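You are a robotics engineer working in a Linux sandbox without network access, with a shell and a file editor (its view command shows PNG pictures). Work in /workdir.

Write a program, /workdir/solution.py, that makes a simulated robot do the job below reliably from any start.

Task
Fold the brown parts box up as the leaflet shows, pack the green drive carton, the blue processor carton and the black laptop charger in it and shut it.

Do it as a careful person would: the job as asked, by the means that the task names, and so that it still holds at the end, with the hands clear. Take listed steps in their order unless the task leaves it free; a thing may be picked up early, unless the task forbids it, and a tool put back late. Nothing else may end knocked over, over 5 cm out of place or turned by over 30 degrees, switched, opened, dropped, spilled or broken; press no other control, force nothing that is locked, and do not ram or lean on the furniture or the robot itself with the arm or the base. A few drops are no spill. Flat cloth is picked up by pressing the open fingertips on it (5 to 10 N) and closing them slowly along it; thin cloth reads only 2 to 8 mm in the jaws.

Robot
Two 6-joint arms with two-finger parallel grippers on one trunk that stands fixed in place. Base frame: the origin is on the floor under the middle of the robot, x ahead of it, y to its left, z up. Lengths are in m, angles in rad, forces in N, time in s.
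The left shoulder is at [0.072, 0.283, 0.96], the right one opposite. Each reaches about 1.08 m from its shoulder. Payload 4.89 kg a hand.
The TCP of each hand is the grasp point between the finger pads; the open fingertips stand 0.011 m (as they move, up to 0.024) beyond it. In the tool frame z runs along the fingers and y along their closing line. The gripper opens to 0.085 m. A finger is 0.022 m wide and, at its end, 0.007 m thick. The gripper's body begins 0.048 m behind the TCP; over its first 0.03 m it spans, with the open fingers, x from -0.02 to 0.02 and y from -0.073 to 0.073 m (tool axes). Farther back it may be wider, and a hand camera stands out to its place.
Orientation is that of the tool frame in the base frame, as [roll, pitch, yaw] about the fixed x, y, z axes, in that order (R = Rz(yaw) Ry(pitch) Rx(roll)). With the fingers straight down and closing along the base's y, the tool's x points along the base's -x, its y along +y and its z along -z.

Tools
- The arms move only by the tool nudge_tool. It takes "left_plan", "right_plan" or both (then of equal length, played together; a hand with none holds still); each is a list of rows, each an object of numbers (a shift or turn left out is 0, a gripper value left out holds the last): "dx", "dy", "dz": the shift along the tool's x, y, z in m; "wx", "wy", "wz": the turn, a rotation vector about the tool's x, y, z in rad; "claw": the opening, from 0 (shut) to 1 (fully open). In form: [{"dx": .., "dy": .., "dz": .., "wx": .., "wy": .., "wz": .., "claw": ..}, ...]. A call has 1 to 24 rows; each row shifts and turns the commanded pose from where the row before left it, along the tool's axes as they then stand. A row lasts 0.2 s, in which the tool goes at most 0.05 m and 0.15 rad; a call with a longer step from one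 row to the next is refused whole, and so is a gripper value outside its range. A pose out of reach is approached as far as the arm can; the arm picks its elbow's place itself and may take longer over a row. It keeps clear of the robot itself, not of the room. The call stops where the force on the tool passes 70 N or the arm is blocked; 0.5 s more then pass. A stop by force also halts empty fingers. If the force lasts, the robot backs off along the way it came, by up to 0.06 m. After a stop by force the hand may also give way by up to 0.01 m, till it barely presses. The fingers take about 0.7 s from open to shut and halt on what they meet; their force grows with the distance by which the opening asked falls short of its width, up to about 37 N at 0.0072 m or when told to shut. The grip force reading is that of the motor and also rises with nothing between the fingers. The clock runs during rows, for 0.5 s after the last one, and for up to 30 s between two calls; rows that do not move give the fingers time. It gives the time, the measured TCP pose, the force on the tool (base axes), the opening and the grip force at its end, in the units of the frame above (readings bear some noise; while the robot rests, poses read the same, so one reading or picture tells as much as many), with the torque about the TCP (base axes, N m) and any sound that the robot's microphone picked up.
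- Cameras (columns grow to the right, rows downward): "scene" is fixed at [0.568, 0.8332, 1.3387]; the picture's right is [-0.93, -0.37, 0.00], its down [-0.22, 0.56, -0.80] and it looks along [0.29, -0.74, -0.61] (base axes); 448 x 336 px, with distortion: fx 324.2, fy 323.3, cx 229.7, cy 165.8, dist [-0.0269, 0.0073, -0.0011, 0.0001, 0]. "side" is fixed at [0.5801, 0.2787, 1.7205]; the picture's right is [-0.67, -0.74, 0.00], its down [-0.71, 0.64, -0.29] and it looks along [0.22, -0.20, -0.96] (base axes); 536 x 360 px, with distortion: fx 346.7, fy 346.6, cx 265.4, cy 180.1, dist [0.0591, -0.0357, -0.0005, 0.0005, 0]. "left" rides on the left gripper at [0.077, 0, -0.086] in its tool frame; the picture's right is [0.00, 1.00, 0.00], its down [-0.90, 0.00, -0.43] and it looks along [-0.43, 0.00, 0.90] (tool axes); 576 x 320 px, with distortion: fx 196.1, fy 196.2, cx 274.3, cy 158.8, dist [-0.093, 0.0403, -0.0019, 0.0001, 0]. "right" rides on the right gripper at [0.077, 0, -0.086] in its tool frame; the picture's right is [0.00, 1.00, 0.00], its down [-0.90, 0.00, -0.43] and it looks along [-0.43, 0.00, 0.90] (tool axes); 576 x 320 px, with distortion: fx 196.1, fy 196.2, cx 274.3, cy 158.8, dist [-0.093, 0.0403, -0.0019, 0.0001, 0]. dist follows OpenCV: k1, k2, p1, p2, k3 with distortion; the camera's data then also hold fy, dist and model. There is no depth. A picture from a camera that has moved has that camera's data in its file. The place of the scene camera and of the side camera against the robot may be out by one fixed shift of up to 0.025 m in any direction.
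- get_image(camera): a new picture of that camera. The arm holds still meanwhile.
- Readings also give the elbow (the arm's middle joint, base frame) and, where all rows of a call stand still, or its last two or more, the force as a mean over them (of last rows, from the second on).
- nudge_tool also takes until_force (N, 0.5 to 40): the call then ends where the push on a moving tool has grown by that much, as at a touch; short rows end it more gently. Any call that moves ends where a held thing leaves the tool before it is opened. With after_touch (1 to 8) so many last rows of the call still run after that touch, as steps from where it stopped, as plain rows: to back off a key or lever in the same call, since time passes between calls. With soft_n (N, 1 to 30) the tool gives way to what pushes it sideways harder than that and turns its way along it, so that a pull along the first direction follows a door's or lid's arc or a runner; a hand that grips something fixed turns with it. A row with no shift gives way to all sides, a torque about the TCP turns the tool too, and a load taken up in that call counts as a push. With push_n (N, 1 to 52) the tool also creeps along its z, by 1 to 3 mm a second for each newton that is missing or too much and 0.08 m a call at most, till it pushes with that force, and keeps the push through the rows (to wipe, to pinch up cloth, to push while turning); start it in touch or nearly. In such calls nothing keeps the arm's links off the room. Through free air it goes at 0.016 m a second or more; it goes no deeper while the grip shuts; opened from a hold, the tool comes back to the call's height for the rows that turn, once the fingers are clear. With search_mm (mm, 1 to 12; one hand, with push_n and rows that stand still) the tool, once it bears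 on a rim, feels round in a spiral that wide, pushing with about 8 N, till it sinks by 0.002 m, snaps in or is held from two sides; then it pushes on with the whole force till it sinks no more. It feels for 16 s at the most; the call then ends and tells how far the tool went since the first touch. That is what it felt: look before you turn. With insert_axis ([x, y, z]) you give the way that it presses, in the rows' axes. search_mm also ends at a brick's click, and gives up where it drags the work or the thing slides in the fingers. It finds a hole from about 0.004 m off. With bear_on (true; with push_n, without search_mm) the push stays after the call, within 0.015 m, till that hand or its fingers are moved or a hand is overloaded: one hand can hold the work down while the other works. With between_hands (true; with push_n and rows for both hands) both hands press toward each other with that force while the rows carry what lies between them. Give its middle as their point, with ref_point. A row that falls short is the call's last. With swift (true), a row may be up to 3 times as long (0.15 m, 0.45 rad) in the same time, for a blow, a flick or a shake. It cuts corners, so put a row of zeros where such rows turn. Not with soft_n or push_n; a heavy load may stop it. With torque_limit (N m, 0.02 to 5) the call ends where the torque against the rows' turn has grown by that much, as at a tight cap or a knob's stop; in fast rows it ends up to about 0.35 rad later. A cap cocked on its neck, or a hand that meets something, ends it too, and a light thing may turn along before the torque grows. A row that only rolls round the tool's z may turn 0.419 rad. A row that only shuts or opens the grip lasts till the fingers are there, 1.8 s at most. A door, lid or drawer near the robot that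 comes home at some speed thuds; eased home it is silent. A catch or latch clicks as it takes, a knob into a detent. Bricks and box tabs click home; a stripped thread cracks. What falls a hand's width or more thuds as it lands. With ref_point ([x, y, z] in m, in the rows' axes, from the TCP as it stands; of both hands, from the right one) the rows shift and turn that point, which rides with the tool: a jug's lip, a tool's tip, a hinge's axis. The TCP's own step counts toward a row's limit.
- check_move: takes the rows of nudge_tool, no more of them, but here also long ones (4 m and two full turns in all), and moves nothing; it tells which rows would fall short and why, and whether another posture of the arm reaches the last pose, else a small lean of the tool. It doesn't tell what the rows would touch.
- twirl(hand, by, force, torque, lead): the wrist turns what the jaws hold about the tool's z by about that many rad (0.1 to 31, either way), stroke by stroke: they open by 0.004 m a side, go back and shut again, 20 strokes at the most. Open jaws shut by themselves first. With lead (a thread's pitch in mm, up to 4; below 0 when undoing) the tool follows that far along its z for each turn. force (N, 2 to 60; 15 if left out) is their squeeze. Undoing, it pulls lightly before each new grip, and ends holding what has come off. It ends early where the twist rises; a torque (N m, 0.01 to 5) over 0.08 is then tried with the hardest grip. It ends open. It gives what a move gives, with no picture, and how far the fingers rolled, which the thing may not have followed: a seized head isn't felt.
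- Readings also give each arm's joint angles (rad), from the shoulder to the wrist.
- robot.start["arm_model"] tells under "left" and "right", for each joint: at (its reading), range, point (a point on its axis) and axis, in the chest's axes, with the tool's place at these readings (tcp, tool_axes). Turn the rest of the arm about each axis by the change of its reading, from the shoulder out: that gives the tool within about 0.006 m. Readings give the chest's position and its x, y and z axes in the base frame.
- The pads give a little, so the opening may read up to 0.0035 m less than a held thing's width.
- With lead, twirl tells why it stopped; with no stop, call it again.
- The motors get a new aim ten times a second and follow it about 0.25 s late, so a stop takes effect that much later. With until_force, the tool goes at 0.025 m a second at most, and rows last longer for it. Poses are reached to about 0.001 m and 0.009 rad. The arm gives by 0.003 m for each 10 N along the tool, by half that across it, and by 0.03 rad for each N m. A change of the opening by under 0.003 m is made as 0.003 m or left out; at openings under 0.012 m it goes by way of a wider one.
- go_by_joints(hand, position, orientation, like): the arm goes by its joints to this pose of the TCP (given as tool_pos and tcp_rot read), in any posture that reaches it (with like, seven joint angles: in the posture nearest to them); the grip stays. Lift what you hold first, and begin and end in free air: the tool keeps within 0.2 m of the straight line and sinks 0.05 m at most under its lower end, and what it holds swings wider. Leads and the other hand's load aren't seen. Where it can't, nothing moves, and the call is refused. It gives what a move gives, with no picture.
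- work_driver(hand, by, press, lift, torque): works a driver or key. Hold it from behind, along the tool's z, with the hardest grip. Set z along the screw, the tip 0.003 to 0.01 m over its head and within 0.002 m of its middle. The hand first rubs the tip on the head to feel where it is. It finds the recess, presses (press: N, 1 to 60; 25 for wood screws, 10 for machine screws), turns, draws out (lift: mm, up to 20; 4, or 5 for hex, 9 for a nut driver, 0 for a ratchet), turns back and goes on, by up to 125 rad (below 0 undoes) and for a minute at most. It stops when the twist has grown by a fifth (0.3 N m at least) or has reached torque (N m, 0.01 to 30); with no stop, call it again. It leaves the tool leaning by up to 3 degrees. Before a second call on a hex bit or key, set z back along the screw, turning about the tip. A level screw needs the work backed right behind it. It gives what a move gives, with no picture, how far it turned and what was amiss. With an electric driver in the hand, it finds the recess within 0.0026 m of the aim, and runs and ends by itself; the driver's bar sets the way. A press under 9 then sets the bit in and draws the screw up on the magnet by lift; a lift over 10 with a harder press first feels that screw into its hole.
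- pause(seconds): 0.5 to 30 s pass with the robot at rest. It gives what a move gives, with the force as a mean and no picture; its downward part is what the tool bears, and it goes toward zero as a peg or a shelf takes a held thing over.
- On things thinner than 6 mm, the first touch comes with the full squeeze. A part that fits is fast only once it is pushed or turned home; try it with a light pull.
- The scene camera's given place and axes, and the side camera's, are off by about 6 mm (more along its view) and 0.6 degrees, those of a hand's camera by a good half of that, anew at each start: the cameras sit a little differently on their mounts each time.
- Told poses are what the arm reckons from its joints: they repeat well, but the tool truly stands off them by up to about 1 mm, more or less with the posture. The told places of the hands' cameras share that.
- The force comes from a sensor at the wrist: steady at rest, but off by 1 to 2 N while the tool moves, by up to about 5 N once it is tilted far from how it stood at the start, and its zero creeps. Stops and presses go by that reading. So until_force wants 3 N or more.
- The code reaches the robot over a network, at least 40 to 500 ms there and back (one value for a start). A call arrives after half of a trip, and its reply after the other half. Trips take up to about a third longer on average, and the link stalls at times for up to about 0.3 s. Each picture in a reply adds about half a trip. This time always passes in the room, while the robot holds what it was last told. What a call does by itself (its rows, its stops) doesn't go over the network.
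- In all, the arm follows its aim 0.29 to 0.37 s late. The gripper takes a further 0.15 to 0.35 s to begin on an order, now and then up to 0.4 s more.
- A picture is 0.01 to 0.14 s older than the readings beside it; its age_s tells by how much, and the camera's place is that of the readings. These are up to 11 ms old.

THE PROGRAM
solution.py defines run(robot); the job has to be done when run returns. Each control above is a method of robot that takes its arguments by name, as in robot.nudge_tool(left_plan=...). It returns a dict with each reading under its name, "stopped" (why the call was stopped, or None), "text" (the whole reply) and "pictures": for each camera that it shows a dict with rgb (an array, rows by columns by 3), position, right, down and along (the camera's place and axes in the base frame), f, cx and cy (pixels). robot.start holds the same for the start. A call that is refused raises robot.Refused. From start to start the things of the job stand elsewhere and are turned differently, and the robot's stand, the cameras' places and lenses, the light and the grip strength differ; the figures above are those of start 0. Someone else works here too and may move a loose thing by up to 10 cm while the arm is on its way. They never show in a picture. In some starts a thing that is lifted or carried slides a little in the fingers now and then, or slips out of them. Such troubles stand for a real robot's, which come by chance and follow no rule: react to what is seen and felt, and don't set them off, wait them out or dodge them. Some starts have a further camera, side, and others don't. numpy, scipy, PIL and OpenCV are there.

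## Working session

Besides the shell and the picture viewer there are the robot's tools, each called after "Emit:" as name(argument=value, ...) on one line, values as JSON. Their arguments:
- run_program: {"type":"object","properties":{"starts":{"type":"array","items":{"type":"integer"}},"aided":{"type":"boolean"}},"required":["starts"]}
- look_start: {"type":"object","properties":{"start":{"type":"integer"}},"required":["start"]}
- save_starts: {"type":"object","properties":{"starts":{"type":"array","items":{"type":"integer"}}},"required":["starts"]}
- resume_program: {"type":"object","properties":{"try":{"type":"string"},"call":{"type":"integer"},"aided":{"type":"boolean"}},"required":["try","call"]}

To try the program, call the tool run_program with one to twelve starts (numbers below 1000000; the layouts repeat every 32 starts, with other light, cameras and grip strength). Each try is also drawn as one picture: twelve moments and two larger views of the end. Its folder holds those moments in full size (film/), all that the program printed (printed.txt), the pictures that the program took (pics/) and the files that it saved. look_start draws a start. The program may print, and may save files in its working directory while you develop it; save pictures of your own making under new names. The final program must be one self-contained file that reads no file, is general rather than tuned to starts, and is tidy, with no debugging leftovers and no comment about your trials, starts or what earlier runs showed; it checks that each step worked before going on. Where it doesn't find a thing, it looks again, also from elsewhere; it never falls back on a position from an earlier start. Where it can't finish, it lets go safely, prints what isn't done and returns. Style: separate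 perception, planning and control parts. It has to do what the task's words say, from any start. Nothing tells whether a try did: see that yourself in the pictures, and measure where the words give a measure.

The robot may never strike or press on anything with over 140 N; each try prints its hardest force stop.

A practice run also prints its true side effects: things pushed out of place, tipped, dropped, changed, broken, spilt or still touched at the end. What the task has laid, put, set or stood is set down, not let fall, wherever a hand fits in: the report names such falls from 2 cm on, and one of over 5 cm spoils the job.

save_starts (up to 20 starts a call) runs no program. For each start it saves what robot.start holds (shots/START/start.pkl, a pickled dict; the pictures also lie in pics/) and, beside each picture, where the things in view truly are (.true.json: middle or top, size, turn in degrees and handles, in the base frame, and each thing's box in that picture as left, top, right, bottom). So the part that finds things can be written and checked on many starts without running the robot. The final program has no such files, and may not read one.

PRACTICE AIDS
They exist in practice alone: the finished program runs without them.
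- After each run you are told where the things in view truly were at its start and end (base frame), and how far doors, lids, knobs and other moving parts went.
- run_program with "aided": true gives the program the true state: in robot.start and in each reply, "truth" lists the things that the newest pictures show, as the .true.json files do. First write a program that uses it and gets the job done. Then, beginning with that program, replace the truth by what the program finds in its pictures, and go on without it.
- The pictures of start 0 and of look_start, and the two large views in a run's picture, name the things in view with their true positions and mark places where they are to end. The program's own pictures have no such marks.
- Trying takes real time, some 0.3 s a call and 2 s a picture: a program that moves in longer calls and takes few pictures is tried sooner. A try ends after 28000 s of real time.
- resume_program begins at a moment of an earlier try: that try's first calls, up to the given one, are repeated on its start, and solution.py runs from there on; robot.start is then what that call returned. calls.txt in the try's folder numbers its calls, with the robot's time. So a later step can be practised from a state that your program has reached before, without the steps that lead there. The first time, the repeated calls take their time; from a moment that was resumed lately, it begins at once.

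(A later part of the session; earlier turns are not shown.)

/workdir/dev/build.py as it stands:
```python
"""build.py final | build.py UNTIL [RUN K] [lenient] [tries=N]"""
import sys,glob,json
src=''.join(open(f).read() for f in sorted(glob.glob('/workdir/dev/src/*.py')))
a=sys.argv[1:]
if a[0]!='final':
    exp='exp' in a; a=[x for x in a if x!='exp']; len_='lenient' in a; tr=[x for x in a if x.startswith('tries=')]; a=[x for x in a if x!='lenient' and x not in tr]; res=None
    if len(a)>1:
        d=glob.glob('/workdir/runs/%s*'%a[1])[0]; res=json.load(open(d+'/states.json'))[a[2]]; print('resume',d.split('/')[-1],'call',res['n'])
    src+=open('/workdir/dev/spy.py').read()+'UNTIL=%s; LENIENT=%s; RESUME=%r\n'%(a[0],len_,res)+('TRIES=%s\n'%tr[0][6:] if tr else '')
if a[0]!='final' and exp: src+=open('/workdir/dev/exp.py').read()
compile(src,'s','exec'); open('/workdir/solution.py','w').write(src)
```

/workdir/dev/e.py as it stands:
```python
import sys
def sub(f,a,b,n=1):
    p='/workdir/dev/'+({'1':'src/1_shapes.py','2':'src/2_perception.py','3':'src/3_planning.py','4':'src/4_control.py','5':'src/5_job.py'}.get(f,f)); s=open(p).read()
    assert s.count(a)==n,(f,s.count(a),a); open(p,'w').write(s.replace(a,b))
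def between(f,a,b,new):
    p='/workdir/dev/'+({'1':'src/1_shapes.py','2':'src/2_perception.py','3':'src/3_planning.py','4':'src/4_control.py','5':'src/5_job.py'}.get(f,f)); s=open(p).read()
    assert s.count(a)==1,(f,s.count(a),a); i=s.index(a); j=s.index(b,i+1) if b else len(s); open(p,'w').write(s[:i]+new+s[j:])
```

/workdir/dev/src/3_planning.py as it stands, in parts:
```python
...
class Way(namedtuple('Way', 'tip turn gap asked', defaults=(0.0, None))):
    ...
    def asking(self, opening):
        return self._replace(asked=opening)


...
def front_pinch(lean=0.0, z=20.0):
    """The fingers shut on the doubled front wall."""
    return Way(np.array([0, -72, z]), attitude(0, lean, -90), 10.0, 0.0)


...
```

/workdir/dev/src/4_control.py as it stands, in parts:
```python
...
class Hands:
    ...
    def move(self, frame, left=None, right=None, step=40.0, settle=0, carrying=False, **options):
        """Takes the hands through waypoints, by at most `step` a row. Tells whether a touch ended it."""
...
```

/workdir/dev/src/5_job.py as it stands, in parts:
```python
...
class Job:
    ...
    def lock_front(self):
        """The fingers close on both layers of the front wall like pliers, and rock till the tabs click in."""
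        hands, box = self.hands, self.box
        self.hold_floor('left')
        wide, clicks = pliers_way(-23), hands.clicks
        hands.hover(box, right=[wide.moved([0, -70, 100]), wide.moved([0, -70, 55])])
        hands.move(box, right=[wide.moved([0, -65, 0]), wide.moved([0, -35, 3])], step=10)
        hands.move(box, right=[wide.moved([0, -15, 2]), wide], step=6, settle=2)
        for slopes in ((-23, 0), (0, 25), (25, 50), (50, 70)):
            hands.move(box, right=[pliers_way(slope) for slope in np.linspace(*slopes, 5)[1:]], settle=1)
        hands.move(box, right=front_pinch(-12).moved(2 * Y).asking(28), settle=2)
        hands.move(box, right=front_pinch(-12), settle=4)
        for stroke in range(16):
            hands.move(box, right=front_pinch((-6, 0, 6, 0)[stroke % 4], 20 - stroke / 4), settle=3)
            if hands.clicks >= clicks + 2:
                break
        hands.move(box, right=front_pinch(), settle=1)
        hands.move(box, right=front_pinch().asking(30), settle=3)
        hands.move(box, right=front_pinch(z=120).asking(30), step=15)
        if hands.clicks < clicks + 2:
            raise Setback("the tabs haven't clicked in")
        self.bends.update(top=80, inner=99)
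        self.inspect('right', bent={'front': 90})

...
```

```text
truly, at the end (base frame, m): brown parts box middle [0.737, 0.113, 0.741], turned 0.0 degrees; green drive carton middle [0.698, 0.115, 0.752], turned -90.0 degrees; brown parts box inside top [0.737, 0.115, 0.743], turned 0.0 degrees; blue processor carton middle [0.767, 0.145, 0.753], turned 179.0 degrees; black laptop charger middle [0.766, 0.083, 0.756], turned -1.0 degrees; brown parts box wall top middle [0.737, 0.04, 0.793], turned to 81.0 degrees (shut 90.0, open 0.0); brown parts box lid flap middle [0.737, 0.048, 0.773], turned to 87.8 degrees (shut 90.0, open 0.0); brown parts box front wall middle [0.737, 0.036, 0.767], turned to 89.5 degrees (shut 90.0, open 0.0); brown parts box inner wall middle [0.737, 0.043, 0.768], turned to 98.1 degrees (shut 90.0, open 0.0); brown parts box lid middle [0.737, 0.12, 0.793], turned to 91.8 degrees (shut 90.0, open 0.0); brown parts box right front ear middle [0.799, 0.039, 0.767], turned to 89.6 degrees (shut 90.0, open 0.0); brown parts box left front ear middle [0.675, 0.04, 0.767], turned to 89.6 degrees (shut 90.0, open 0.0); brown parts box right lid wing middle [0.824, 0.117, 0.774], turned to 89.2 degrees (shut 90.0, open 0.0); brown parts box left lid wing middle [0.65, 0.117, 0.774], turned to 88.7 degrees (shut 90.0, open 0.0); brown parts box right side middle [0.828, 0.113, 0.767], turned to 90.6 degrees (shut 90.0, open 0.0); brown parts box left side middle [0.646, 0.114, 0.767], turned to 90.4 degrees (shut 90.0, open 0.0)
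truly, parts that move: brown parts box left side turns from 90 (shut) to 0 (open) degrees: 0 at the start, -2.2 to 152.1 on the way, 90.4 at the end; brown parts box left back ear turns from 90 (shut) to 0 (open) degrees: 0 at the start, -50 to 166.4 on the way, 90.2 at the end; brown parts box left front ear turns from 90 (shut) to 0 (open) degrees: -0 at the start, -50.1 to 160.1 on the way, 89.6 at the end; brown parts box left lid wing turns from 90 (shut) to 0 (open) degrees: 0 at the start, -4.5 to 148.5 on the way, 88.7 at the end; brown parts box inner wall turns from 90 (shut) to 0 (open) degrees: -0 at the start, -0 to 111.7 on the way, 98.1 at the end; brown parts box back wall turns from 90 (shut) to 0 (open) degrees: -0 at the start, -0 to 90.5 on the way, 90.4 at the end; brown parts box front wall turns from 90 (shut) to 0 (open) degrees: -0 at the start, -0 to 90.9 on the way, 89.5 at the end; brown parts box wall top turns from 90 (shut) to 0 (open) degrees: -0 at the start, -0 to 98.6 on the way, 81 at the end
Trying again, as the green drive carton isn't square between the fingers.

start 11: the program ran to its end; ended at 944 s after 366 calls; force stops 0; side effects: none; picture: runs/040_start11/film.png
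truly, at the start (base frame, m): brown parts box middle [0.789, 0.175, 0.741], turned 26.0 degrees; green drive carton middle [0.812, -0.062, 0.749], turned 23.0 degrees; brown parts box inside top [0.789, 0.176, 0.743], turned 26.0 degrees; blue processor carton middle [0.642, -0.138, 0.75], turned -156.0 degrees; black laptop charger middle [0.929, -0.095, 0.753], turned 86.0 degrees; brown parts box left lid wing middle [0.604, 0.309, 0.741], turned to 0.0 degrees (shut 90.0, open 0.0); brown parts box left back ear middle [0.639, 0.214, 0.741], turned to 0.0 degrees (shut 90.0, open 0.0); brown parts box lid middle [0.701, 0.353, 0.741], turned to 0.0 degrees (shut 90.0, open 0.0); brown parts box back wall middle [0.744, 0.266, 0.741], turned to -0.0 degrees (shut 90.0, open 0.0); brown parts box left side middle [0.684, 0.123, 0.741], turned to 0.0 degrees (shut 90.0, open 0.0); brown parts box lid flap middle [0.66, 0.436, 0.741], turned to 0.0 degrees (shut 90.0, open 0.0); brown parts box right lid wing middle [0.795, 0.403, 0.741], turned to 0.0 degrees (shut 90.0, open 0.0); brown parts box right back ear middle [0.849, 0.318, 0.741], turned to 0.0 degrees (shut 90.0, open 0.0); brown parts box left front ear middle [0.73, 0.031, 0.741], turned to -0.0 degrees (shut 90.0, open 0.0); dirty fan middle [0.66, 0.56, 0.752], turned -90.0 degrees; brown parts box right side middle [0.894, 0.227, 0.741], turned to 0.0 degrees (shut 90.0, open 0.0)
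truly, at the end (base frame, m): brown parts box middle [0.686, 0.113, 0.741], turned 0.0 degrees; green drive carton middle [0.645, 0.113, 0.752], turned 91.0 degrees; brown parts box inside top [0.686, 0.114, 0.743], turned 0.0 degrees; blue processor carton middle [0.713, 0.146, 0.753], turned -90.0 degrees; black laptop charger middle [0.714, 0.084, 0.756], turned -180.0 degrees; brown parts box wall top middle [0.686, 0.039, 0.793], turned to 79.0 degrees (shut 90.0, open 0.0); brown parts box lid flap middle [0.686, 0.048, 0.772], turned to 87.3 degrees (shut 90.0, open 0.0); brown parts box inner wall middle [0.686, 0.043, 0.769], turned to 100.0 degrees (shut 90.0, open 0.0); brown parts box front wall middle [0.686, 0.036, 0.767], turned to 89.6 degrees (shut 90.0, open 0.0); brown parts box lid middle [0.686, 0.12, 0.793], turned to 92.4 degrees (shut 90.0, open 0.0); brown parts box left front ear middle [0.624, 0.039, 0.767], turned to 89.6 degrees (shut 90.0, open 0.0); brown parts box right front ear middle [0.748, 0.04, 0.767], turned to 89.6 degrees (shut 90.0, open 0.0); brown parts box left lid wing middle [0.599, 0.116, 0.773], turned to 88.4 degrees (shut 90.0, open 0.0); brown parts box right lid wing middle [0.774, 0.117, 0.773], turned to 88.1 degrees (shut 90.0, open 0.0); brown parts box left side middle [0.595, 0.112, 0.767], turned to 90.6 degrees (shut 90.0, open 0.0); brown parts box right side middle [0.777, 0.113, 0.767], turned to 90.7 degrees (shut 90.0, open 0.0)
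truly, parts that move: brown parts box left lid wing turns from 90 (shut) to 0 (open) degrees: 0 at the start, -4.5 to 147.8 on the way, 88.4 at the end; brown parts box left back ear turns from 90 (shut) to 0 (open) degrees: 0 at the start, -50.2 to 166.3 on the way, 90.4 at the end; brown parts box lid turns from 90 (shut) to 0 (open) degrees: 0 at the start, -0.8 to 92.4 on the way, 92.4 at the end; brown parts box back wall turns from 90 (shut) to 0 (open) degrees: -0 at the start, -0.1 to 90.5 on the way, 90.5 at the end; brown parts box left side turns from 90 (shut) to 0 (open) degrees: 0 at the start, -1.8 to 152.2 on the way, 90.6 at the end; brown parts box lid flap turns from 90 (shut) to 0 (open) degrees: 0 at the start, 0 to 137 on the way, 87.3 at the end; brown parts box right lid wing turns from 90 (shut) to 0 (open) degrees: 0 at the start, 0 to 147.4 on the way, 88.1 at the end; brown parts box right back ear turns from 90 (shut) to 0 (open) degrees: 0 at the start, -52.8 to 166.8 on the way, 90.3 at the end
Trying again, as the blue processor carton isn't square between the fingers.
```

```bash
cd /workdir && dev/sum 040 | cut -c1-330
```

```text
-- runs/040_start1: 0@0 1@6 2@57 3@107 4@152 5@171 6@189 7@227 8@246 
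118:!! Trying again, as stopped in row 11 (right hand): the arm was blocked (arm near the robot's body); the commanded pose is now the measured one.
136:!! Trying again, as stopped in row 11 (right hand): the arm was blocked (arm near the robot's body); the commanded pose is now the measured one.
154:!! STOPPED at 8 raise the front wall : stopped in row 11 (right hand): the arm was blocked (arm near the robot's body); the commanded pose is now 
-- runs/040_start10: 0@0 1@7 2@59 3@108 4@167 5@186 6@205 7@243 8@261 9@298 10@323 11@369 12@398 13@433 14@485 15@529 16@581 17@616 18@730 19@767 20@856 21@873 == end t=944 Ls=90 Rs=91 Lfe=90 Rfe=90 Lbe=90 Rbe=90 fw=90 wt=81 iw=98 bw=90 lid=92 flap=88 Lw=89 Rw=89 
280:!! Trying again, as the green drive carton isn't square between the fingers.
-- runs/040_start11: 0@0 1@10 2@63 3@113 4@159 5@178 6@197 7@236 8@256 9@294 10@319 11@369 12@399 13@436 14@489 15@533 16@586 17@623 18@694 19@757 20@852 21@868 == end t=943 Ls=91 Rs=91 Lfe=90 Rfe=90 Lbe=90 Rbe=90 fw=90 wt=79 iw=100 bw=90 lid=92 flap=87 Lw=88 Rw=88 
306:!! Trying again, as the blue processor carton isn't square between the fingers.
-- runs/040_start13: 0@0 1@6 2@75 3@123 4@167 5@186 6@204 7@241 8@259 9@296 10@320 11@367 12@396 13@431 14@482 15@524 16@573 17@607 18@697 19@728 20@783 21@799 == end t=869 Ls=90 Rs=90 Lfe=90 Rfe=90 Lbe=91 Rbe=90 fw=90 wt=80 iw=99 bw=90 lid=92 flap=88 Lw=89 Rw=88 
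-- runs/040_start16: 0@0 1@6 2@60 3@109 4@153 5@172 6@191 7@229 8@247 9@284 10@309 11@353 12@383 13@419 14@471 15@513 16@564 17@599 18@666 19@698 20@762 21@778 == end t=849 Ls=90 Rs=90 Lfe=90 Rfe=90 Lbe=91 Rbe=92 fw=90 wt=81 iw=98 bw=90 lid=92 flap=88 Lw=88 Rw=88 
268:!! Trying again, as the thing slipped out of the fingers.
-- runs/040_start2: 0@0 1@6 2@57 3@106 4@151 5@170 6@189 7@227 8@246 9@283 10@308 11@347 12@377 13@413 14@465 15@510 16@561 17@597 18@686 19@740 20@830 21@846 == end t=918 Ls=90 Rs=91 Lfe=90 Rfe=90 Lbe=89 Rbe=90 fw=90 wt=81 iw=98 bw=90 lid=92 flap=88 Lw=89 Rw=90 
317:!! Trying again, as the blue processor carton isn't square between the fingers.
-- runs/040_start20: 0@0 1@8 2@68 3@122 4@178 5@198 6@219 7@261 8@282 9@322 10@349 11@402 12@435 13@474 14@530 15@576 16@633 17@673 18@730 19@806 20@918 21@936 == end t=1015 Ls=90 Rs=91 Lfe=90 Rfe=90 Lbe=90 Rbe=90 fw=90 wt=80 iw=99 bw=90 lid=92 flap=87 Lw=89 Rw=88 
-- runs/040_start3: 0@0 1@7 2@59 3@109 4@163 5@182 6@202 7@242 8@262 9@300 10@326 
168:!! Trying again, as the tabs haven't clicked in.
204:!! Trying again, as the tabs haven't clicked in.
240:!! STOPPED at 10 lock the front wall's tabs : the tabs haven't clicked in
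-- runs/040_start4: 0@0 1@8 2@56 3@104 4@147 5@166 6@184 7@221 8@239 9@277 10@301 11@344 12@372 13@408 14@458 15@501 16@551 17@586 18@642 19@704 20@796 21@812 == end t=880 Ls=90 Rs=91 Lfe=90 Rfe=90 Lbe=90 Rbe=90 fw=90 wt=81 iw=98 bw=90 lid=92 flap=88 Lw=88 Rw=88 
309:!! Trying again, as the blue processor carton isn't square between the fingers.
-- runs/040_start6: 0@0 1@7 2@63 3@114 4@174 5@194 6@213 7@253 8@272 9@310 10@336 11@384 12@415 13@453 14@505 15@550 16@603 17@640 18@710 19@750 20@816 21@832 == end t=907 Ls=90 Rs=90 Lfe=90 Rfe=90 Lbe=92 Rbe=90 fw=90 wt=80 iw=99 bw=90 lid=92 flap=87 Lw=89 Rw=89 
314:!! Trying again, as the right hand cannot reach there.
-- runs/040_start7: 0@0 1@6 2@54 3@101 4@143 5@162 6@180 7@216 8@234 9@270 10@294 11@331 12@358 13@392 14@442 15@484 16@534 17@567 18@625 19@656 
263:!! Trying again, as the fingers met something beside the green drive carton.
327:!! Trying again, as the thing slipped out of the fingers.
428:!! Trying again, as the black laptop charger cannot be had.
527:!! STOPPED at 19 pack the black laptop charger : the black laptop charger cannot be had
-- runs/040_start8: 0@0 1@6 2@51 3@98 4@149 5@171 6@188 7@225 8@242 9@278 10@302 11@348 12@376 13@411 14@461 15@502 16@552 17@586 18@646 19@677 20@788 21@804 == end t=872 Ls=90 Rs=90 Lfe=90 Rfe=90 Lbe=90 Rbe=96 fw=90 wt=80 iw=99 bw=90 lid=92 flap=88 Lw=89 Rw=88 
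341:!! Trying again, as the thing slipped out of the fingers.
```

```bash
cd /workdir && grep -n "^== " runs/040_start1/log.txt | cut -c1-140; awk '/^== 8/,/Trying again/' runs/040_start1/log.txt | cut -c1-200; echo; awk '/^== 8/,/Trying again/' runs/040_start3/log.txt | cut -c1-200
```

```text
1:== 0 find the flat box (t=0) bench [] box []
10:== 1 slide it to the bench's edge (t=6) bench [578.2 -118.5 740.0 -0.4] box [744.6 273.6 740.0 340.1]
34:== 2 fold up the near side wall (t=57) bench [578.2 -118.5 739.9 -0.4] box [635.4 271.1 739.9 -1.8]
50:== 3 fold up the far side wall (t=107) bench [578.2 -118.5 739.9 -0.4] box [637.9 272.3 739.9 -2.7]
66:== 4 fold in the far back ear (t=152) bench [578.2 -118.5 739.9 -0.4] box [635.9 273.0 739.9 -1.6]
75:== 5 fold in the near back ear (t=171) bench [578.2 -118.5 739.9 -0.4] box [635.6 272.9 739.9 -1.7]
84:== 6 fold in the far front ear (t=189) bench [578.2 -118.5 739.9 -0.4] box [635.8 273.3 739.9 -1.6]
100:== 7 fold in the near front ear (t=227) bench [578.2 -118.5 739.9 -0.4] box [633.8 272.2 739.9 -1.8]
109:== 8 raise the front wall (t=246) bench [578.2 -118.5 739.9 -0.4] box [633.1 272.3 739.9 -1.7]
== 8 raise the front wall (t=246) bench [578.2 -118.5 739.9 -0.4] box [633.1 272.3 739.9 -1.7]
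#100 raise_front:283 R[-106.1 -164.6 99.0][1.8 0.1 1.3]g24.9 
#101 raise_front:283 R[-119.2 -167.1 -0.2][1.6 0.5 1.6]g24.9 
#102 raise_front:284 R[-73.9 -166.7 0.7]g24.9 
#103 raise_front:285 R[-73.3 -166.4 1.1]g5.3 
#104 raise_front:286 R[-73.3 -51.0 82.3][1.2 -2.3 2.8]g5.9 Lfe=92 Rfe=92 fw=91 wt=28 iw=13 
#105 raise_front:288  
#106 raise_front:289 R[-73.3 -122.7 77.0]g5.6 Lfe=88 Rfe=90 fw=52 wt=14 iw=2 
#107 raise_front:290 R[-116.3 -123.4 77.3]g24.1 fw=51 stopped in row 11 (right hand): the arm was blocked (arm near the robot's body); the comma
!! Trying again, as stopped in row 11 (right hand): the arm was blocked (arm near the robot's body); the commanded pose is now the measured one.

== 8 raise the front wall (t=262) bench [580.6 -170.2 740.3 -0.1] box [630.3 192.6 740.3 0.8]
#102 raise_front:283 R[-106.0 -164.9 100.5]g24.5 
#103 raise_front:283 R[-119.3 -166.6 1.0][-0.4 -1.2 0.2]g24.5 
#104 raise_front:284 R[-74.1 -166.8 0.9]g24.5 
#105 raise_front:285 R[-74.1 -166.5 0.7]g5.3 
#106 raise_front:286 R[-73.9 -52.3 82.6][2.1 -3.3 1.6]g5.6 Lfe=92 fw=91 wt=26 iw=14 
#107 raise_front:288  
#108 raise_front:289 R[-73.8 -123.0 76.9][-0.2 1.9 -2.7]g5.6 Lfe=88 fw=52 wt=14 iw=3 
#109 raise_front:290 R[-134.9 -123.6 76.8]g23.9 
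#110 raise_front:291 R[0.8 -176.3 149.3][0.8 1.3 -0.1] 
#111 look_from:55 R[-0.4 -109.8 200.1]g85.3 
   fit moved [-0.2 -0.0 0.0] true [-1.0 0.5 0.2] sup 0.97 ns=84 fs=89 front=51 0.2s
   looks front 51 OK [-2365 0 -3400 -5468 -6329]
   looks top 13 OK [-1038 0 -1975]
== 9 roll the front wall over the ears (t=300) bench [580.6 -170.2 740.3 -0.1] box [630.0 192.5 740.3 0.8]
#113 roll_front:298 R[-0.4 -173.0 109.2] 
#114 roll_front:299 R[-0.0 -54.5 77.8][-0.2 -2.1 4.6] Lfe=92 fw=91 wt=36 iw=12 
#115 roll_front:299 R[0.2 -46.5 41.0][-0.4 -0.1 10.0] Ls=90 Rs=90 wt=98 iw=21 
#116 roll_front:302 iw=23 
#117 roll_front:303 R[0.3 -97.6 119.7] Lfe=88 Rfe=90 fw=52 wt=57 iw=10 
#118 look_from:55 R[0.4 -109.4 200.5]g85.3 
   fit moved [-0.5 -1.1 -0.1] true [-0.6 1.6 0.3] sup 0.96 ns=92 fs=91 front=54 0.2s
   looks front 52 OK [-1114 0 -1427 -2455 -3384]
   looks top 57 OK [-88 0 -170 -331 -466 -2107]
   looks inner 10 OK [-59 0 -125]
== 10 lock the front wall's tabs (t=326) bench [580.6 -170.2 740.3 -0.1] box [629.6 191.4 740.3 0.7]
#120 lock_front:311 R[-0.2 -129.5 106.9]g49.3 box[-1 2 1 0 0] 
#121 lock_front:312 R[0.1 -93.8 54.7]g49.3 fw=69 wt=59 
#122 lock_front:313 R[-0.2 -59.1 52.3][0.2 -2.8 1.5]g49.3 fw=85 wt=65 
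#123 lock_front:315 R[0.1 -57.0 42.6][-0.5 -0.9 1.7]g46.5 fw=88 wt=80 iw=13 
#124 lock_front:315 R[-0.1 -58.0 34.1][1.3 0.7 2.8]g40.9 wt=96 iw=17 
#125 lock_front:315 R[-0.4 -61.4 28.8][0.0 1.3 1.9]g31.9 iw=35 stopped in row 5 (right hand): the held thing left the tool; the commanded pose is now the
#126 lock_front:315 R[-0.3 -62.3 27.6][-1.2 1.0 6.1]g31.6 iw=38 
#127 lock_front:315 R[0.1 -67.2 23.4][-0.7 1.7 6.1]g19.5/3N Lfe=90 wt=98 iw=61 
#128 lock_front:316 R[0.3 -69.7 21.2][0.8 2.2 3.7]g28.8 
#129 lock_front:317 R[0.8 -73.6 22.5][-3.7 -10.1 8.5]g13.6/41N fw=90 wt=68 iw=112 
#130 lock_front:319 R[0.7 -72.1 22.9][-1.0 -2.8 5.2]g10.9/42N wt=60 iw=120 
#131 lock_front:319 R[0.6 -71.4 22.4][1.8 4.4 6.9]g9.3/42N 
#132 lock_front:319 R[0.6 -70.6 22.4][3.8 11.4 8.4]g10.9/41N wt=58 
#133 lock_front:319 R[0.4 -71.8 21.8][1.8 4.3 6.8]g9.3/42N wt=64 iw=116 
#134 lock_front:319 R[0.5 -72.2 21.8][0.8 -4.1 4.5]g10.9/42N wt=69 iw=111 
#135 lock_front:319 R[0.6 -71.5 21.7][1.2 3.4 8.4]g9.3/42N wt=65 iw=115 
#136 lock_front:319 R[0.4 -70.7 21.7][-0.7 8.2 7.7]g10.9/42N wt=62 
#137 lock_front:319 R[0.2 -71.7 21.6][-1.7 2.5 8.0]g9.3/42N wt=67 iw=113 
#138 lock_front:319 R[0.5 -72.1 21.3][-2.2 -5.1 5.5]g10.9/42N wt=71 iw=109 
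#139 lock_front:319 R[0.5 -71.5 21.4][1.0 3.6 7.3]g9.3/42N wt=67 iw=113 
#140 lock_front:319 R[0.7 -70.8 21.5][3.1 7.4 10.9]g11.2/42N wt=64 
#141 lock_front:319 R[0.7 -71.7 21.0][-3.8 1.3 9.6]g9.3/42N wt=70 iw=110 
#142 lock_front:319 R[0.6 -72.3 20.7][-0.1 -4.9 9.2]g10.9/42N wt=74 iw=106 
#143 lock_front:319 R[0.7 -71.8 20.7][-0.1 1.1 9.4]g9.3/42N wt=70 iw=110 
#144 lock_front:319 R[0.7 -71.0 20.9][4.3 8.4 11.0]g10.9/42N wt=68 
#145 lock_front:319 R[0.7 -71.9 20.6][-1.2 0.0 10.2]g9.3/42N wt=73 iw=107 
#146 lock_front:322 R[0.7 -71.9 20.5][-0.9 0.6 5.1]g9.3/42N 
#147 lock_front:323 R[0.3 -73.1 20.0]g30.1 iw=106 
#148 lock_front:324 R[0.2 -72.7 120.6]g30.1 
!! Trying again, as the tabs haven't clicked in.
```

```bash
cd /workdir && sed -n 169,204p runs/040_start3/log.txt | cut -c1-170; for r in runs/040_start* runs/037_start*; do echo "$r: $(awk '/^== 10/,/^== 11/' $r/log.txt | grep -c 'lock_front:31[0-9]') $(awk '/^== 10/,/^== 11/' $r/log.txt | grep -m1 '/4[0-9]N\|/3[0-9]N\|/5[0-9]N'| cut -c1-100) || $(awk '/^== 10/,/^== 11/' $r/log.txt | grep -i 'click' | head -2| cut -d' ' -f1-9 | tr '\n' '|' | cut -c1-200)"; done
```

```text
#149 let_go:50 L[-11.8 34.5 126.8] box[-3 2 2 0 0] 
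#150 look_from:55 L[0.6 199.7 219.4][1.0 -1.6 0.1]g84.9 R[0.1 -110.7 200.3]g85.3 
   fit moved [-1.6 2.5 0.0] true [-1.0 -0.9 0.3] sup 0.86 ns=92 fs=91 front=68 0.3s
#153 hold_floor:248 L[-10.5 36.0 106.7][-0.3 1.2 -0.2] box[-1 -1 2 0 0] 
#154 hold_floor:248 L[-9.5 36.3 21.2] 
#155 hold_floor:248 L[-9.9 34.8 7.5] 
#156 hold_floor:248 L[-10.0 35.0 3.1][3.3 -0.8 36.9] 
#157 lock_front:311 R[0.1 -128.8 106.3]g48.4 
#158 lock_front:312 R[0.3 -93.3 54.8]g48.4 
#159 lock_front:313 R[0.6 -58.9 52.2][0.1 -2.1 0.1]g48.4 
#160 lock_front:315 R[-0.1 -56.8 43.4]g48.4 
#161 lock_front:315 R[0.2 -58.3 34.3][-0.9 -3.9 0.5]g40.3 wt=75 iw=104 
#162 lock_front:315 R[0.7 -62.7 26.7][-0.8 -3.1 1.9]g31.6 
#163 lock_front:315 R[0.4 -67.4 23.1][-1.2 -3.7 2.3]g21.7 
#164 lock_front:316 R[0.7 -69.8 20.1][-1.6 -4.7 -0.3]g27.9 
#165 lock_front:317 R[1.6 -74.5 21.6][-3.3 -18.8 5.5]g13.9/42N wt=72 iw=108 box[-1 1 1 0 0] 
#166 lock_front:319 R[1.4 -72.7 22.2][-1.7 -9.9 2.4]g10.9/42N wt=61 iw=119 
#167 lock_front:319 R[1.0 -71.7 22.2][1.1 -2.4 3.1]g9.3/41N 
#168 lock_front:319 R[1.1 -71.1 22.3][-0.6 1.1 3.3]g10.9/42N wt=57 iw=120 
#169 lock_front:319 R[0.8 -72.2 21.6][-2.0 -4.6 3.3]g9.3/42N wt=63 iw=117 
#170 lock_front:319 R[1.2 -72.4 21.6][-1.3 -12.5 7.8]g10.9/41N wt=68 iw=112 
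#171 lock_front:319 R[1.2 -71.8 21.6][1.8 -4.0 6.8]g9.3/42N wt=63 iw=117 
#172 lock_front:319 R[1.1 -71.3 22.2][3.2 2.6 4.5]g10.9/42N wt=58 iw=120 
#173 lock_front:319 R[0.8 -72.1 21.5][-2.1 -6.5 9.3]g9.3/42N wt=64 iw=116 
#174 lock_front:319 R[0.8 -72.6 21.4][-1.6 -11.8 6.4]g10.9/42N wt=69 iw=111 
#175 lock_front:319 R[0.7 -71.7 21.4][-1.7 -5.0 5.3]g9.3/42N wt=65 iw=115 
#176 lock_front:319 R[1.0 -71.2 21.8][0.2 0.8 5.9]g10.9/42N wt=60 iw=118 
#177 lock_front:319 R[0.9 -72.0 21.4][-0.8 -5.5 8.9]g9.3/42N wt=65 iw=114 
#178 lock_front:319 R[0.9 -72.4 21.1][-0.7 -11.0 8.1]g10.9/42N wt=70 iw=110 
#179 lock_front:319 R[0.9 -71.7 21.3][-2.6 -3.8 7.6]g9.3/42N wt=66 iw=114 
#180 lock_front:319 R[0.9 -71.1 21.3][0.7 1.1 8.3]g10.9/42N wt=62 iw=115 
#181 lock_front:319 R[1.0 -72.1 21.0][-1.3 -5.9 10.1]g9.3/42N wt=68 iw=112 
#182 lock_front:322 R[1.1 -72.1 20.9][0.0 -5.7 5.1]g9.3/42N 
#183 lock_front:323 R[0.9 -71.3 21.1][-1.1 1.3 -0.3]g30.4 fw=88 iw=91 
#184 lock_front:324 R[0.4 -70.8 121.1][-1.0 -0.5 -0.8]g30.1 Lfe=88 fw=52 wt=53 iw=66 
!! Trying again, as the tabs haven't clicked in.
runs/040_start1: 0  || 
runs/040_start10: 19 #136 lock_front:317 R[0.3 -74.0 22.9][-6.4 -10.2 7.0]g13.9/32N wt=70 iw=110 box[0 1 0 1 0]  || #144 lock_front:319 R[0.4 -71.6 21.0][-0.4 -0.6 3.9]g9.6/27N wt=81 iw=100|
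runs/040_start11: 19 #129 lock_front:317 R[0.5 -73.7 23.8][-0.9 -9.3 9.5]g13.9/33N Lfe=90 fw=90 wt=69 iw=111  || #138 lock_front:319 R[0.7 -72.0 21.4][-3.3 -5.7 7.5]g11.2/32N wt=80 iw=101|
runs/040_start13: 19 #139 lock_front:319 R[1.0 -73.8 23.7][-1.7 -8.1 8.1]g10.9/32N wt=66 iw=113  || #147 lock_front:319 R[0.9 -73.6 21.9][-1.5 -9.0 10.1]g11.2/32N wt=80 iw=101|
runs/040_start16: 18  || #134 lock_front:319 R[0.5 -72.4 20.0][-2.0 1.5 3.2]g9.7/27N wt=80 iw=100|
runs/040_start2: 14  || #129 lock_front:319 R[0.3 -73.7 21.0][0.6 -10.8 5.0]g11.6/21N heard: click,|
runs/040_start20: 20 #130 lock_front:317 R[0.6 -73.7 23.0][-2.0 -8.0 8.3]g13.9/32N fw=90 wt=69 iw=111  || #139 lock_front:319 R[0.6 -72.1 21.0][-1.1 -3.8 7.1]g11.2/32N wt=80 iw=100|
runs/040_start3: 76 #129 lock_front:317 R[0.8 -73.6 22.5][-3.7 -10.1 8.5]g13.6/41N fw=90 wt=68 iw=112  || !! Trying again, as the tabs haven't clicked in.|!! Trying again, as the tabs haven't clicked in.|
runs/040_start4: 16  || #136 lock_front:319 R[0.5 -73.0 20.5][-0.4 -5.7 4.3]g11.2/23N wt=80 iw=101|
runs/040_start6: 18 #135 lock_front:317 R[0.7 -74.3 22.4][-10.5 -13.5 5.7]g14.0/36N Lfe=90 wt=70 iw=110  || #144 lock_front:319 R[0.3 -72.7 20.2][-4.1 -8.2 7.4]g10.7/36N heard: click,|
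runs/040_start7: 15  || #130 lock_front:319 R[0.5 -73.6 21.0][-3.8 -7.5 5.9]g11.5/20N wt=80 iw=101|
runs/040_start8: 19 #131 lock_front:317 R[0.8 -75.3 22.4][-3.1 -13.3 7.4]g14.4/39N wt=70 iw=110  || #140 lock_front:319 R[0.6 -73.3 20.5][0.3 -8.1 4.7]g10.8/37N heard: click,|
runs/037_start0: 22 #129 lock_front:313 R[-0.1 -74.8 22.8][-2.0 -11.2 11.1]g14.4/36N Lfe=90 Rfe=90 wt=70 iw=110  || #142 lock_front:315 R[0.5 -72.6 20.1][1.2 -6.0 10.1]g11.2/35N heard: click,|
runs/037_start1: 15  || #143 lock_front:315 R[0.0 -73.0 21.1][-4.9 -4.2 6.2]g11.2/21N wt=80 iw=101|
runs/037_start13: 0  || 
runs/037_start22: 21 #131 lock_front:313 R[-0.1 -74.8 23.1][-0.2 -12.0 4.8]g14.5/42N Rfe=90 wt=69 iw=111  || #144 lock_front:315 R[0.4 -72.7 20.2][1.7 -7.5 0.8]g10.7/42N wt=79 iw=101|
runs/037_start28: 17 #139 lock_front:313 R[0.6 -76.1 23.3][-2.1 -15.8 10.1]g14.3/31N wt=70 iw=110  || #148 lock_front:315 R[0.7 -73.9 21.5][-3.7 -9.9 5.6]g11.2/31N wt=80 iw=101|
runs/037_start5: 15  || #205 lock_front:315 R[0.1 -71.5 21.7][-1.7 4.8 4.6]g11.2/24N wt=80 iw=100|
```

```bash
cd /workdir && awk '/^== 10/,/^== 11/' runs/040_start10/log.txt | cut -c1-190;  awk '/^== 10/,/^== 11/' runs/040_start7/log.txt | cut -c1-190
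```

```text
== 10 lock the front wall's tabs (t=323) bench [630.4 -219.3 740.5 -0.1] box [678.0 159.8 740.5 1.5]
#126 lock_front:311 R[-0.6 -129.2 106.8][0.5 1.2 1.2]g48.5 
#127 lock_front:312 R[0.1 -93.2 54.4]g48.5 fw=69 wt=61 
#128 lock_front:313 R[-0.0 -58.6 52.1][0.4 -1.8 -0.8]g48.7 Lfe=89 fw=86 wt=65 
#129 lock_front:315 R[-0.4 -57.3 43.7][-0.7 -1.3 1.1]g48.5 wt=80 iw=14 
#130 lock_front:315 R[0.0 -57.8 34.3][-0.7 -0.9 1.3]g40.8 fw=89 wt=96 iw=17 
#131 lock_front:315 R[0.0 -61.4 28.4][-2.0 -2.3 1.6]g31.2 wt=98 iw=36 stopped in row 5 (right hand): the held thing left the tool; the commanded pose is now the
#132 lock_front:315 Rfe=90 
#133 lock_front:315 R[0.3 -64.6 25.0][-2.2 -1.5 1.1]g24.7/3N iw=51 stopped in row 3 (right hand): the held thing left the tool; the commanded pose is now the
#134 lock_front:315 R[0.3 -66.6 23.1][-1.8 -0.1 4.0]g20.9/3N iw=60 
#135 lock_front:316 R[0.0 -69.2 21.7][-1.3 0.1 2.3]g28.3 iw=62 
#136 lock_front:317 R[0.3 -74.0 22.9][-6.4 -10.2 7.0]g13.9/32N wt=70 iw=110 box[0 1 0 1 0] 
#137 lock_front:319 R[0.5 -72.1 23.1][-1.7 -3.8 2.8]g11.3/31N 
#138 lock_front:319 R[0.5 -71.5 22.5][-1.4 -0.1 3.8]g9.1/26N 
#139 lock_front:319 R[0.8 -71.0 22.4][1.8 6.1 3.4]g11.3/32N wt=68 
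#140 lock_front:319 R[0.4 -71.5 22.0][-0.5 -0.8 4.5]g9.1/26N wt=74 iw=106 
#141 lock_front:319 R[0.8 -72.2 21.7][-2.8 -5.0 5.4]g11.3/31N wt=79 iw=101 
#142 lock_front:319 R[0.6 -71.7 21.6][-1.7 -0.6 5.7]g9.1/27N wt=77 iw=103 
#143 lock_front:319 R[0.6 -70.9 21.5][2.9 6.7 4.0]g11.3/32N 
#144 lock_front:319 R[0.4 -71.6 21.0][-0.4 -0.6 3.9]g9.6/27N wt=81 iw=100 heard: click, click
#146 lock_front:323 R[0.3 -71.3 21.5][-0.3 -1.2 -1.0]g30.5 
#147 lock_front:324 R[-0.1 -71.7 120.7][-0.4 -0.9 -1.2]g30.5 
#148 look_from:55 R[-0.2 -109.5 200.6][-0.7 -0.9 -1.5]g85.2 
   fit moved [0.1 2.1 -0.2] true [-0.0 -0.9 0.7] sup 0.84 ns=91 fs=90 front=87 0.1s
   looks front 90 OK [-38 0 -108 -897 -1949 -2864 -3461 -3770]
== 11 draw the tray toward the things (t=369) bench [630.4 -219.3 740.5 -0.1] box [678.0 161.9 740.5 1.3]
== 10 lock the front wall's tabs (t=294) bench [580.8 -220.0 740.1 0.1] box [634.8 148.4 740.1 1.6]
#116 lock_front:311 R[0.8 -129.3 106.7]g48.7 box[-1 1 1 -1 0] 
#117 lock_front:312 R[-0.4 -93.4 54.8][0.7 -1.4 1.2]g48.7 fw=70 wt=59 
#118 lock_front:313 R[0.1 -59.2 52.2][0.0 -2.5 3.4]g49.6 Lfe=89 fw=86 wt=64 
#119 lock_front:315 R[0.0 -57.3 43.1][0.6 -1.4 2.3]g46.8 fw=88 wt=79 iw=13 
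#120 lock_front:315 R[0.3 -57.9 34.7][-0.0 -0.9 3.6]g40.9 wt=95 iw=16 
#121 lock_front:315 R[-0.1 -61.7 26.6][-2.3 0.4 3.6]g31.9 wt=97 iw=37 stopped in row 5 (right hand): the held thing left the tool; the commanded pose is now the
#122 lock_front:315 R[-0.1 -61.8 26.7][-0.2 3.7 3.0]g31.9 Rfe=90 
#123 lock_front:315 R[0.2 -66.3 23.9][-1.9 2.9 4.9]g22.7 iw=55 
#124 lock_front:316 R[0.3 -69.7 22.4][-0.7 -0.1 2.6]g28.8 iw=60 
#125 lock_front:317 R[0.4 -70.0 22.2][-2.3 3.6 2.3]g24.9/18N fw=90 wt=85 iw=77 
#126 lock_front:319 R[0.4 -72.2 22.5][-3.4 -1.4 7.3]g14.0/16N Lfe=91 wt=69 iw=106 
#127 lock_front:319 R[0.5 -72.8 22.1][-1.2 -2.7 6.2]g9.2/18N Lfe=90 wt=71 iw=109 
#128 lock_front:319 R[0.3 -71.7 21.8][0.6 2.2 4.0]g11.5/19N 
#129 lock_front:319 R[0.5 -73.0 21.5][-0.2 -1.9 3.6]g9.5/16N wt=78 iw=102 
#130 lock_front:319 R[0.5 -73.6 21.0][-3.8 -7.5 5.9]g11.5/20N wt=80 iw=101 heard: click, click
#131 lock_front:322 R[0.5 -72.9 20.8][1.3 -2.2 2.1]g9.5/17N 
#132 lock_front:323 R[0.3 -72.2 21.2][-0.8 -1.1 0.8]g29.7 
#133 lock_front:324 R[-0.0 -72.3 121.4]g29.7 
#134 look_from:55 R[0.3 -109.8 200.6]g84.8 
   fit moved [0.5 2.2 -0.1] true [-1.3 -1.6 -0.5] sup 0.90 ns=91 fs=90 front=86 0.2s
   looks front 90 OK [-6 0 -99 -844 -1903 -2774 -3369 -3668]
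== 11 draw the tray toward the things (t=331) bench [580.8 -220.0 740.1 0.1] box [635.2 150.6 740.1 1.5]
```

```bash
cd /workdir/dev && PYTHONPATH=. python3 - <<'EOF'
from e import *
sub('5',"""            hands.move(box, right=front_pinch((-6, 0, 6, 0)[stroke % 4], 20 - stroke / 4), settle=3)
""","""            hands.move(box, right=front_pinch((-6, 0, 6, 0)[stroke % 4], 20 - stroke / 4).asking(7.5), settle=3)
""")
sub('5',"""        hands.move(box, right=front_pinch(), settle=1)
""","""        hands.move(box, right=front_pinch().asking(7.5), settle=1)
""")
EOF
cd .. && python3 dev/build.py 11 040_start3 10 tries=1
```

```text
resume 040_start3 call 119
```

Emit:
resume_program(try="040_start3", call=119, aided=true)

```text
start 3: the program ran to its end; ended at 378 s after 23 calls; force stops 0; side effects: parts box is still touched; picture: runs/041_start3/film.png
truly, at the start (base frame, m): brown parts box middle [0.71, 0.208, 0.741], turned 10.0 degrees; green drive carton middle [0.714, -0.051, 0.749], turned -19.0 degrees; brown parts box inside top [0.709, 0.21, 0.743], turned 10.0 degrees; blue processor carton middle [0.657, -0.142, 0.75], turned 90.0 degrees; black laptop charger middle [0.844, -0.049, 0.753], turned 5.0 degrees; brown parts box lid middle [0.676, 0.405, 0.741], turned to -0.0 degrees (shut 90.0, open 0.0); brown parts box lid flap middle [0.66, 0.496, 0.741], turned to 0.0 degrees (shut 90.0, open 0.0); large fan rotor middle [0.91, -0.33, 0.961], turned to 0.0 degrees (shut 0.0, open 360.0); large case fan middle [0.91, -0.33, 0.96], turned -90.0 degrees; brown parts box right lid wing middle [0.78, 0.426, 0.741], turned to 0.0 degrees (shut 90.0, open 0.0); brown parts box left lid wing middle [0.571, 0.39, 0.741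], turned to 0.0 degrees (shut 90.0, open 0.0); brown parts box back wall middle [0.692, 0.309, 0.741], turned to -0.0 degrees (shut 90.0, open 0.0); brown parts box right back ear middle [0.808, 0.328, 0.741], turned to 0.0 degrees (shut 90.0, open 0.0); dirty fan middle [0.66, 0.61, 0.752], turned -90.0 degrees; brown parts box left back ear middle [0.577, 0.289, 0.741], turned to 0.0 degrees (shut 90.0, open 0.0); ribbed parts rest middle [0.825, 0.6, 0.746], turned -90.0 degrees
truly, at the end (base frame, m): brown parts box middle [0.629, 0.193, 0.741], turned 1.0 degrees; green drive carton middle [0.714, -0.051, 0.749], turned -19.0 degrees; brown parts box inside top [0.629, 0.195, 0.743], turned 1.0 degrees; blue processor carton middle [0.657, -0.142, 0.75], turned 90.0 degrees; black laptop charger middle [0.844, -0.049, 0.753], turned 5.0 degrees; brown parts box left back ear middle [0.565, 0.265, 0.767], turned to 91.8 degrees (shut 90.0, open 0.0); brown parts box back wall middle [0.628, 0.296, 0.741], turned to 0.0 degrees (shut 90.0, open 0.0); brown parts box right back ear middle [0.691, 0.266, 0.767], turned to 92.4 degrees (shut 90.0, open 0.0); brown parts box left side middle [0.538, 0.192, 0.767], turned to 90.5 degrees (shut 90.0, open 0.0); brown parts box right side middle [0.72, 0.195, 0.767], turned to 90.5 degrees (shut 90.0, open 0.0); brown parts box inner wall middle [0.63, 0.124, 0.769], turned to 99.5 degrees (shut 90.0, open 0.0); brown parts box front wall middle [0.63, 0.117, 0.767], turned to 89.5 degrees (shut 90.0, open 0.0); brown parts box wall top middle [0.63, 0.12, 0.793], turned to 79.5 degrees (shut 90.0, open 0.0); brown parts box left front ear middle [0.568, 0.119, 0.767], turned to 89.6 degrees (shut 90.0, open 0.0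); brown parts box right front ear middle [0.692, 0.121, 0.767], turned to 89.6 degrees (shut 90.0, open 0.0); brown parts box lid middle [0.626, 0.393, 0.742], turned to -0.0 degrees (shut 90.0, open 0.0)
truly, parts that move: brown parts box lid turns from 90 (shut) to 0 (open) degrees: -0 at the start, -0 to -0 on the way, -0 at the end; brown parts box lid flap turns from 90 (shut) to 0 (open) degrees: 0 at the start, 0 to 0 on the way, 0 at the end; large fan rotor turns from 0 (shut) to 360 (open) degrees: 0 at the start, 0 to 0 on the way, 0 at the end; brown parts box right lid wing turns from 90 (shut) to 0 (open) degrees: 0 at the start, 0 to 0.1 on the way, 0.1 at the end; brown parts box left lid wing turns from 90 (shut) to 0 (open) degrees: 0 at the start, 0 to 0 on the way, 0 at the end; brown parts box back wall turns from 90 (shut) to 0 (open) degrees: -0 at the start, -0 to -0 on the way, 0 at the end; brown parts box right back ear turns from 90 (shut) to 0 (open) degrees: 0 at the start, -56 to 169.7 on the way, 92.4 at the end; brown parts box left back ear turns from 90 (shut) to 0 (open) degrees: 0 at the start, -46.7 to 165.5 on the way, 91.8 at the end
```

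```bash
cd /workdir && sed -n 1,60p $(ls -d runs/041*)/log.txt | cut -c1-170 | tail -n +9; echo; awk '/^== 17/,0' runs/040_start7/log.txt | sed -n 1,22p | cut -c1-220
```

```text
#127 lock_front:316 R[0.2 -68.7 21.6][-1.1 1.2 3.1]g28.8 
#128 lock_front:317 R[0.2 -73.5 22.9][-1.2 -11.3 7.9]g13.9/38N fw=90 wt=69 iw=111 
#129 lock_front:319 R[0.2 -72.0 22.6][-0.7 -5.5 6.6]g11.2/19N wt=63 iw=117 
#130 lock_front:319 R[0.3 -71.3 22.0][0.3 0.9 5.2]g9.3/8N wt=67 iw=113 
#131 lock_front:319 R[0.3 -70.4 21.8][1.9 5.7 3.8]g11.5/21N iw=109 
#132 lock_front:319 R[0.3 -71.2 21.2][0.7 -0.2 4.4]g10.5/16N wt=70 
#133 lock_front:319 R[0.2 -72.4 20.9][-2.9 -5.3 5.5]g11.5/20N 
#134 lock_front:319 R[0.3 -71.3 20.6][0.9 0.9 4.0]g9.3/8N 
#135 lock_front:319 R[0.4 -70.2 20.1][3.2 6.8 3.0]g11.5/21N 
#136 lock_front:319 R[0.1 -71.5 19.6][0.8 0.6 4.3]g9.6/8N wt=77 iw=103 
#137 lock_front:319 R[0.2 -72.3 19.3][-1.4 -5.7 4.6]g11.5/21N wt=80 iw=101 heard: click, click
#138 lock_front:322 R[0.2 -71.7 19.2][1.6 0.8 -3.0]g9.6/12N 
#139 lock_front:323 R[-0.4 -71.0 21.1]g29.5 
#140 lock_front:324 R[0.2 -71.4 120.9]g29.5 
#141 look_from:55 R[0.1 -109.3 200.9]g84.9 
   fit moved [0.2 1.4 -0.1] true [-0.7 0.2 0.4] sup 0.97 ns=92 fs=91 front=87 0.2s
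   looks front 90 OK [0 -21 -168 -823 -1894 -2824 -3482 -3761]
== end t=377 Ls=90 Rs=90 Lfe=90 Rfe=90 Lbe=92 Rbe=92 fw=90 wt=80 iw=100 bw=0 lid=-0

== 17 pack the green drive carton (t=567) bench [580.8 -220.0 740.1 0.1] box [635.6 115.1 740.1 0.4]
#221 pack:400 L[0.1 340.0 218.9] 
#222 look_from:55 R[73.1 -226.0 239.2]g85.1 
   find green q [0.94] [0.0 1.4 -0.1]
   find blue q [0.68] [-1.6 1.6 -1.1]
   find black q [0.90 0.94] [1.5 2.0 -0.1]
#224 look_from:55 R[137.8 -222.1 84.8]g59.9 
   find green q [0.88] [-0.5 -0.1 0.4]
#226 grip:461 R[135.4 -222.5 69.1]g59.9 green[139 -161 9 112 0] 
#227 grip:462 R[135.9 -222.6 17.6][-0.4 -0.4 1.3]g59.9 green[139 -157 9 112 0] stopped in row 12 (right hand): touch ies on the row's line, as far along as 
!! Trying again, as the fingers met something beside the green drive carton.
#228 let_go:50 R[135.5 -222.5 124.9]g59.9 
#229 inspect:90 R[136.0 -222.7 170.1]g59.9 
#230 look_from:55 L[0.1 199.7 219.7][-1.1 0.6 0.7]g85.1 R[0.0 -109.1 200.3][-0.7 -1.2 0.1]g85.1 
   fit moved [0.3 0.2 -0.0] true [-0.9 -1.2 -0.4] sup 0.95 ns=91 fs=91 front=90 back=33 nw=90 fw=87 0.6s
   fit moved [0.5 -1.0 -0.0] true [-1.1 -0.0 -0.4] sup 0.58 floor=22 ns=100 fs=100 front=171 back=55 nw=89 fw=87 1.7s
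#233 pack:400 L[-0.3 340.6 220.5] 
#234 look_from:55 R[72.9 -225.7 240.6][0.3 1.7 -1.5]g85.1 
   find green q [0.95] [-1.4 2.5 -0.1]
   find blue q [0.65] [-1.1 -1.7 -1.1]
   find black q [0.91 0.94] [1.5 2.0 -0.6]
#236 look_from:55 R[141.2 -154.9 84.5]g59.9 
```

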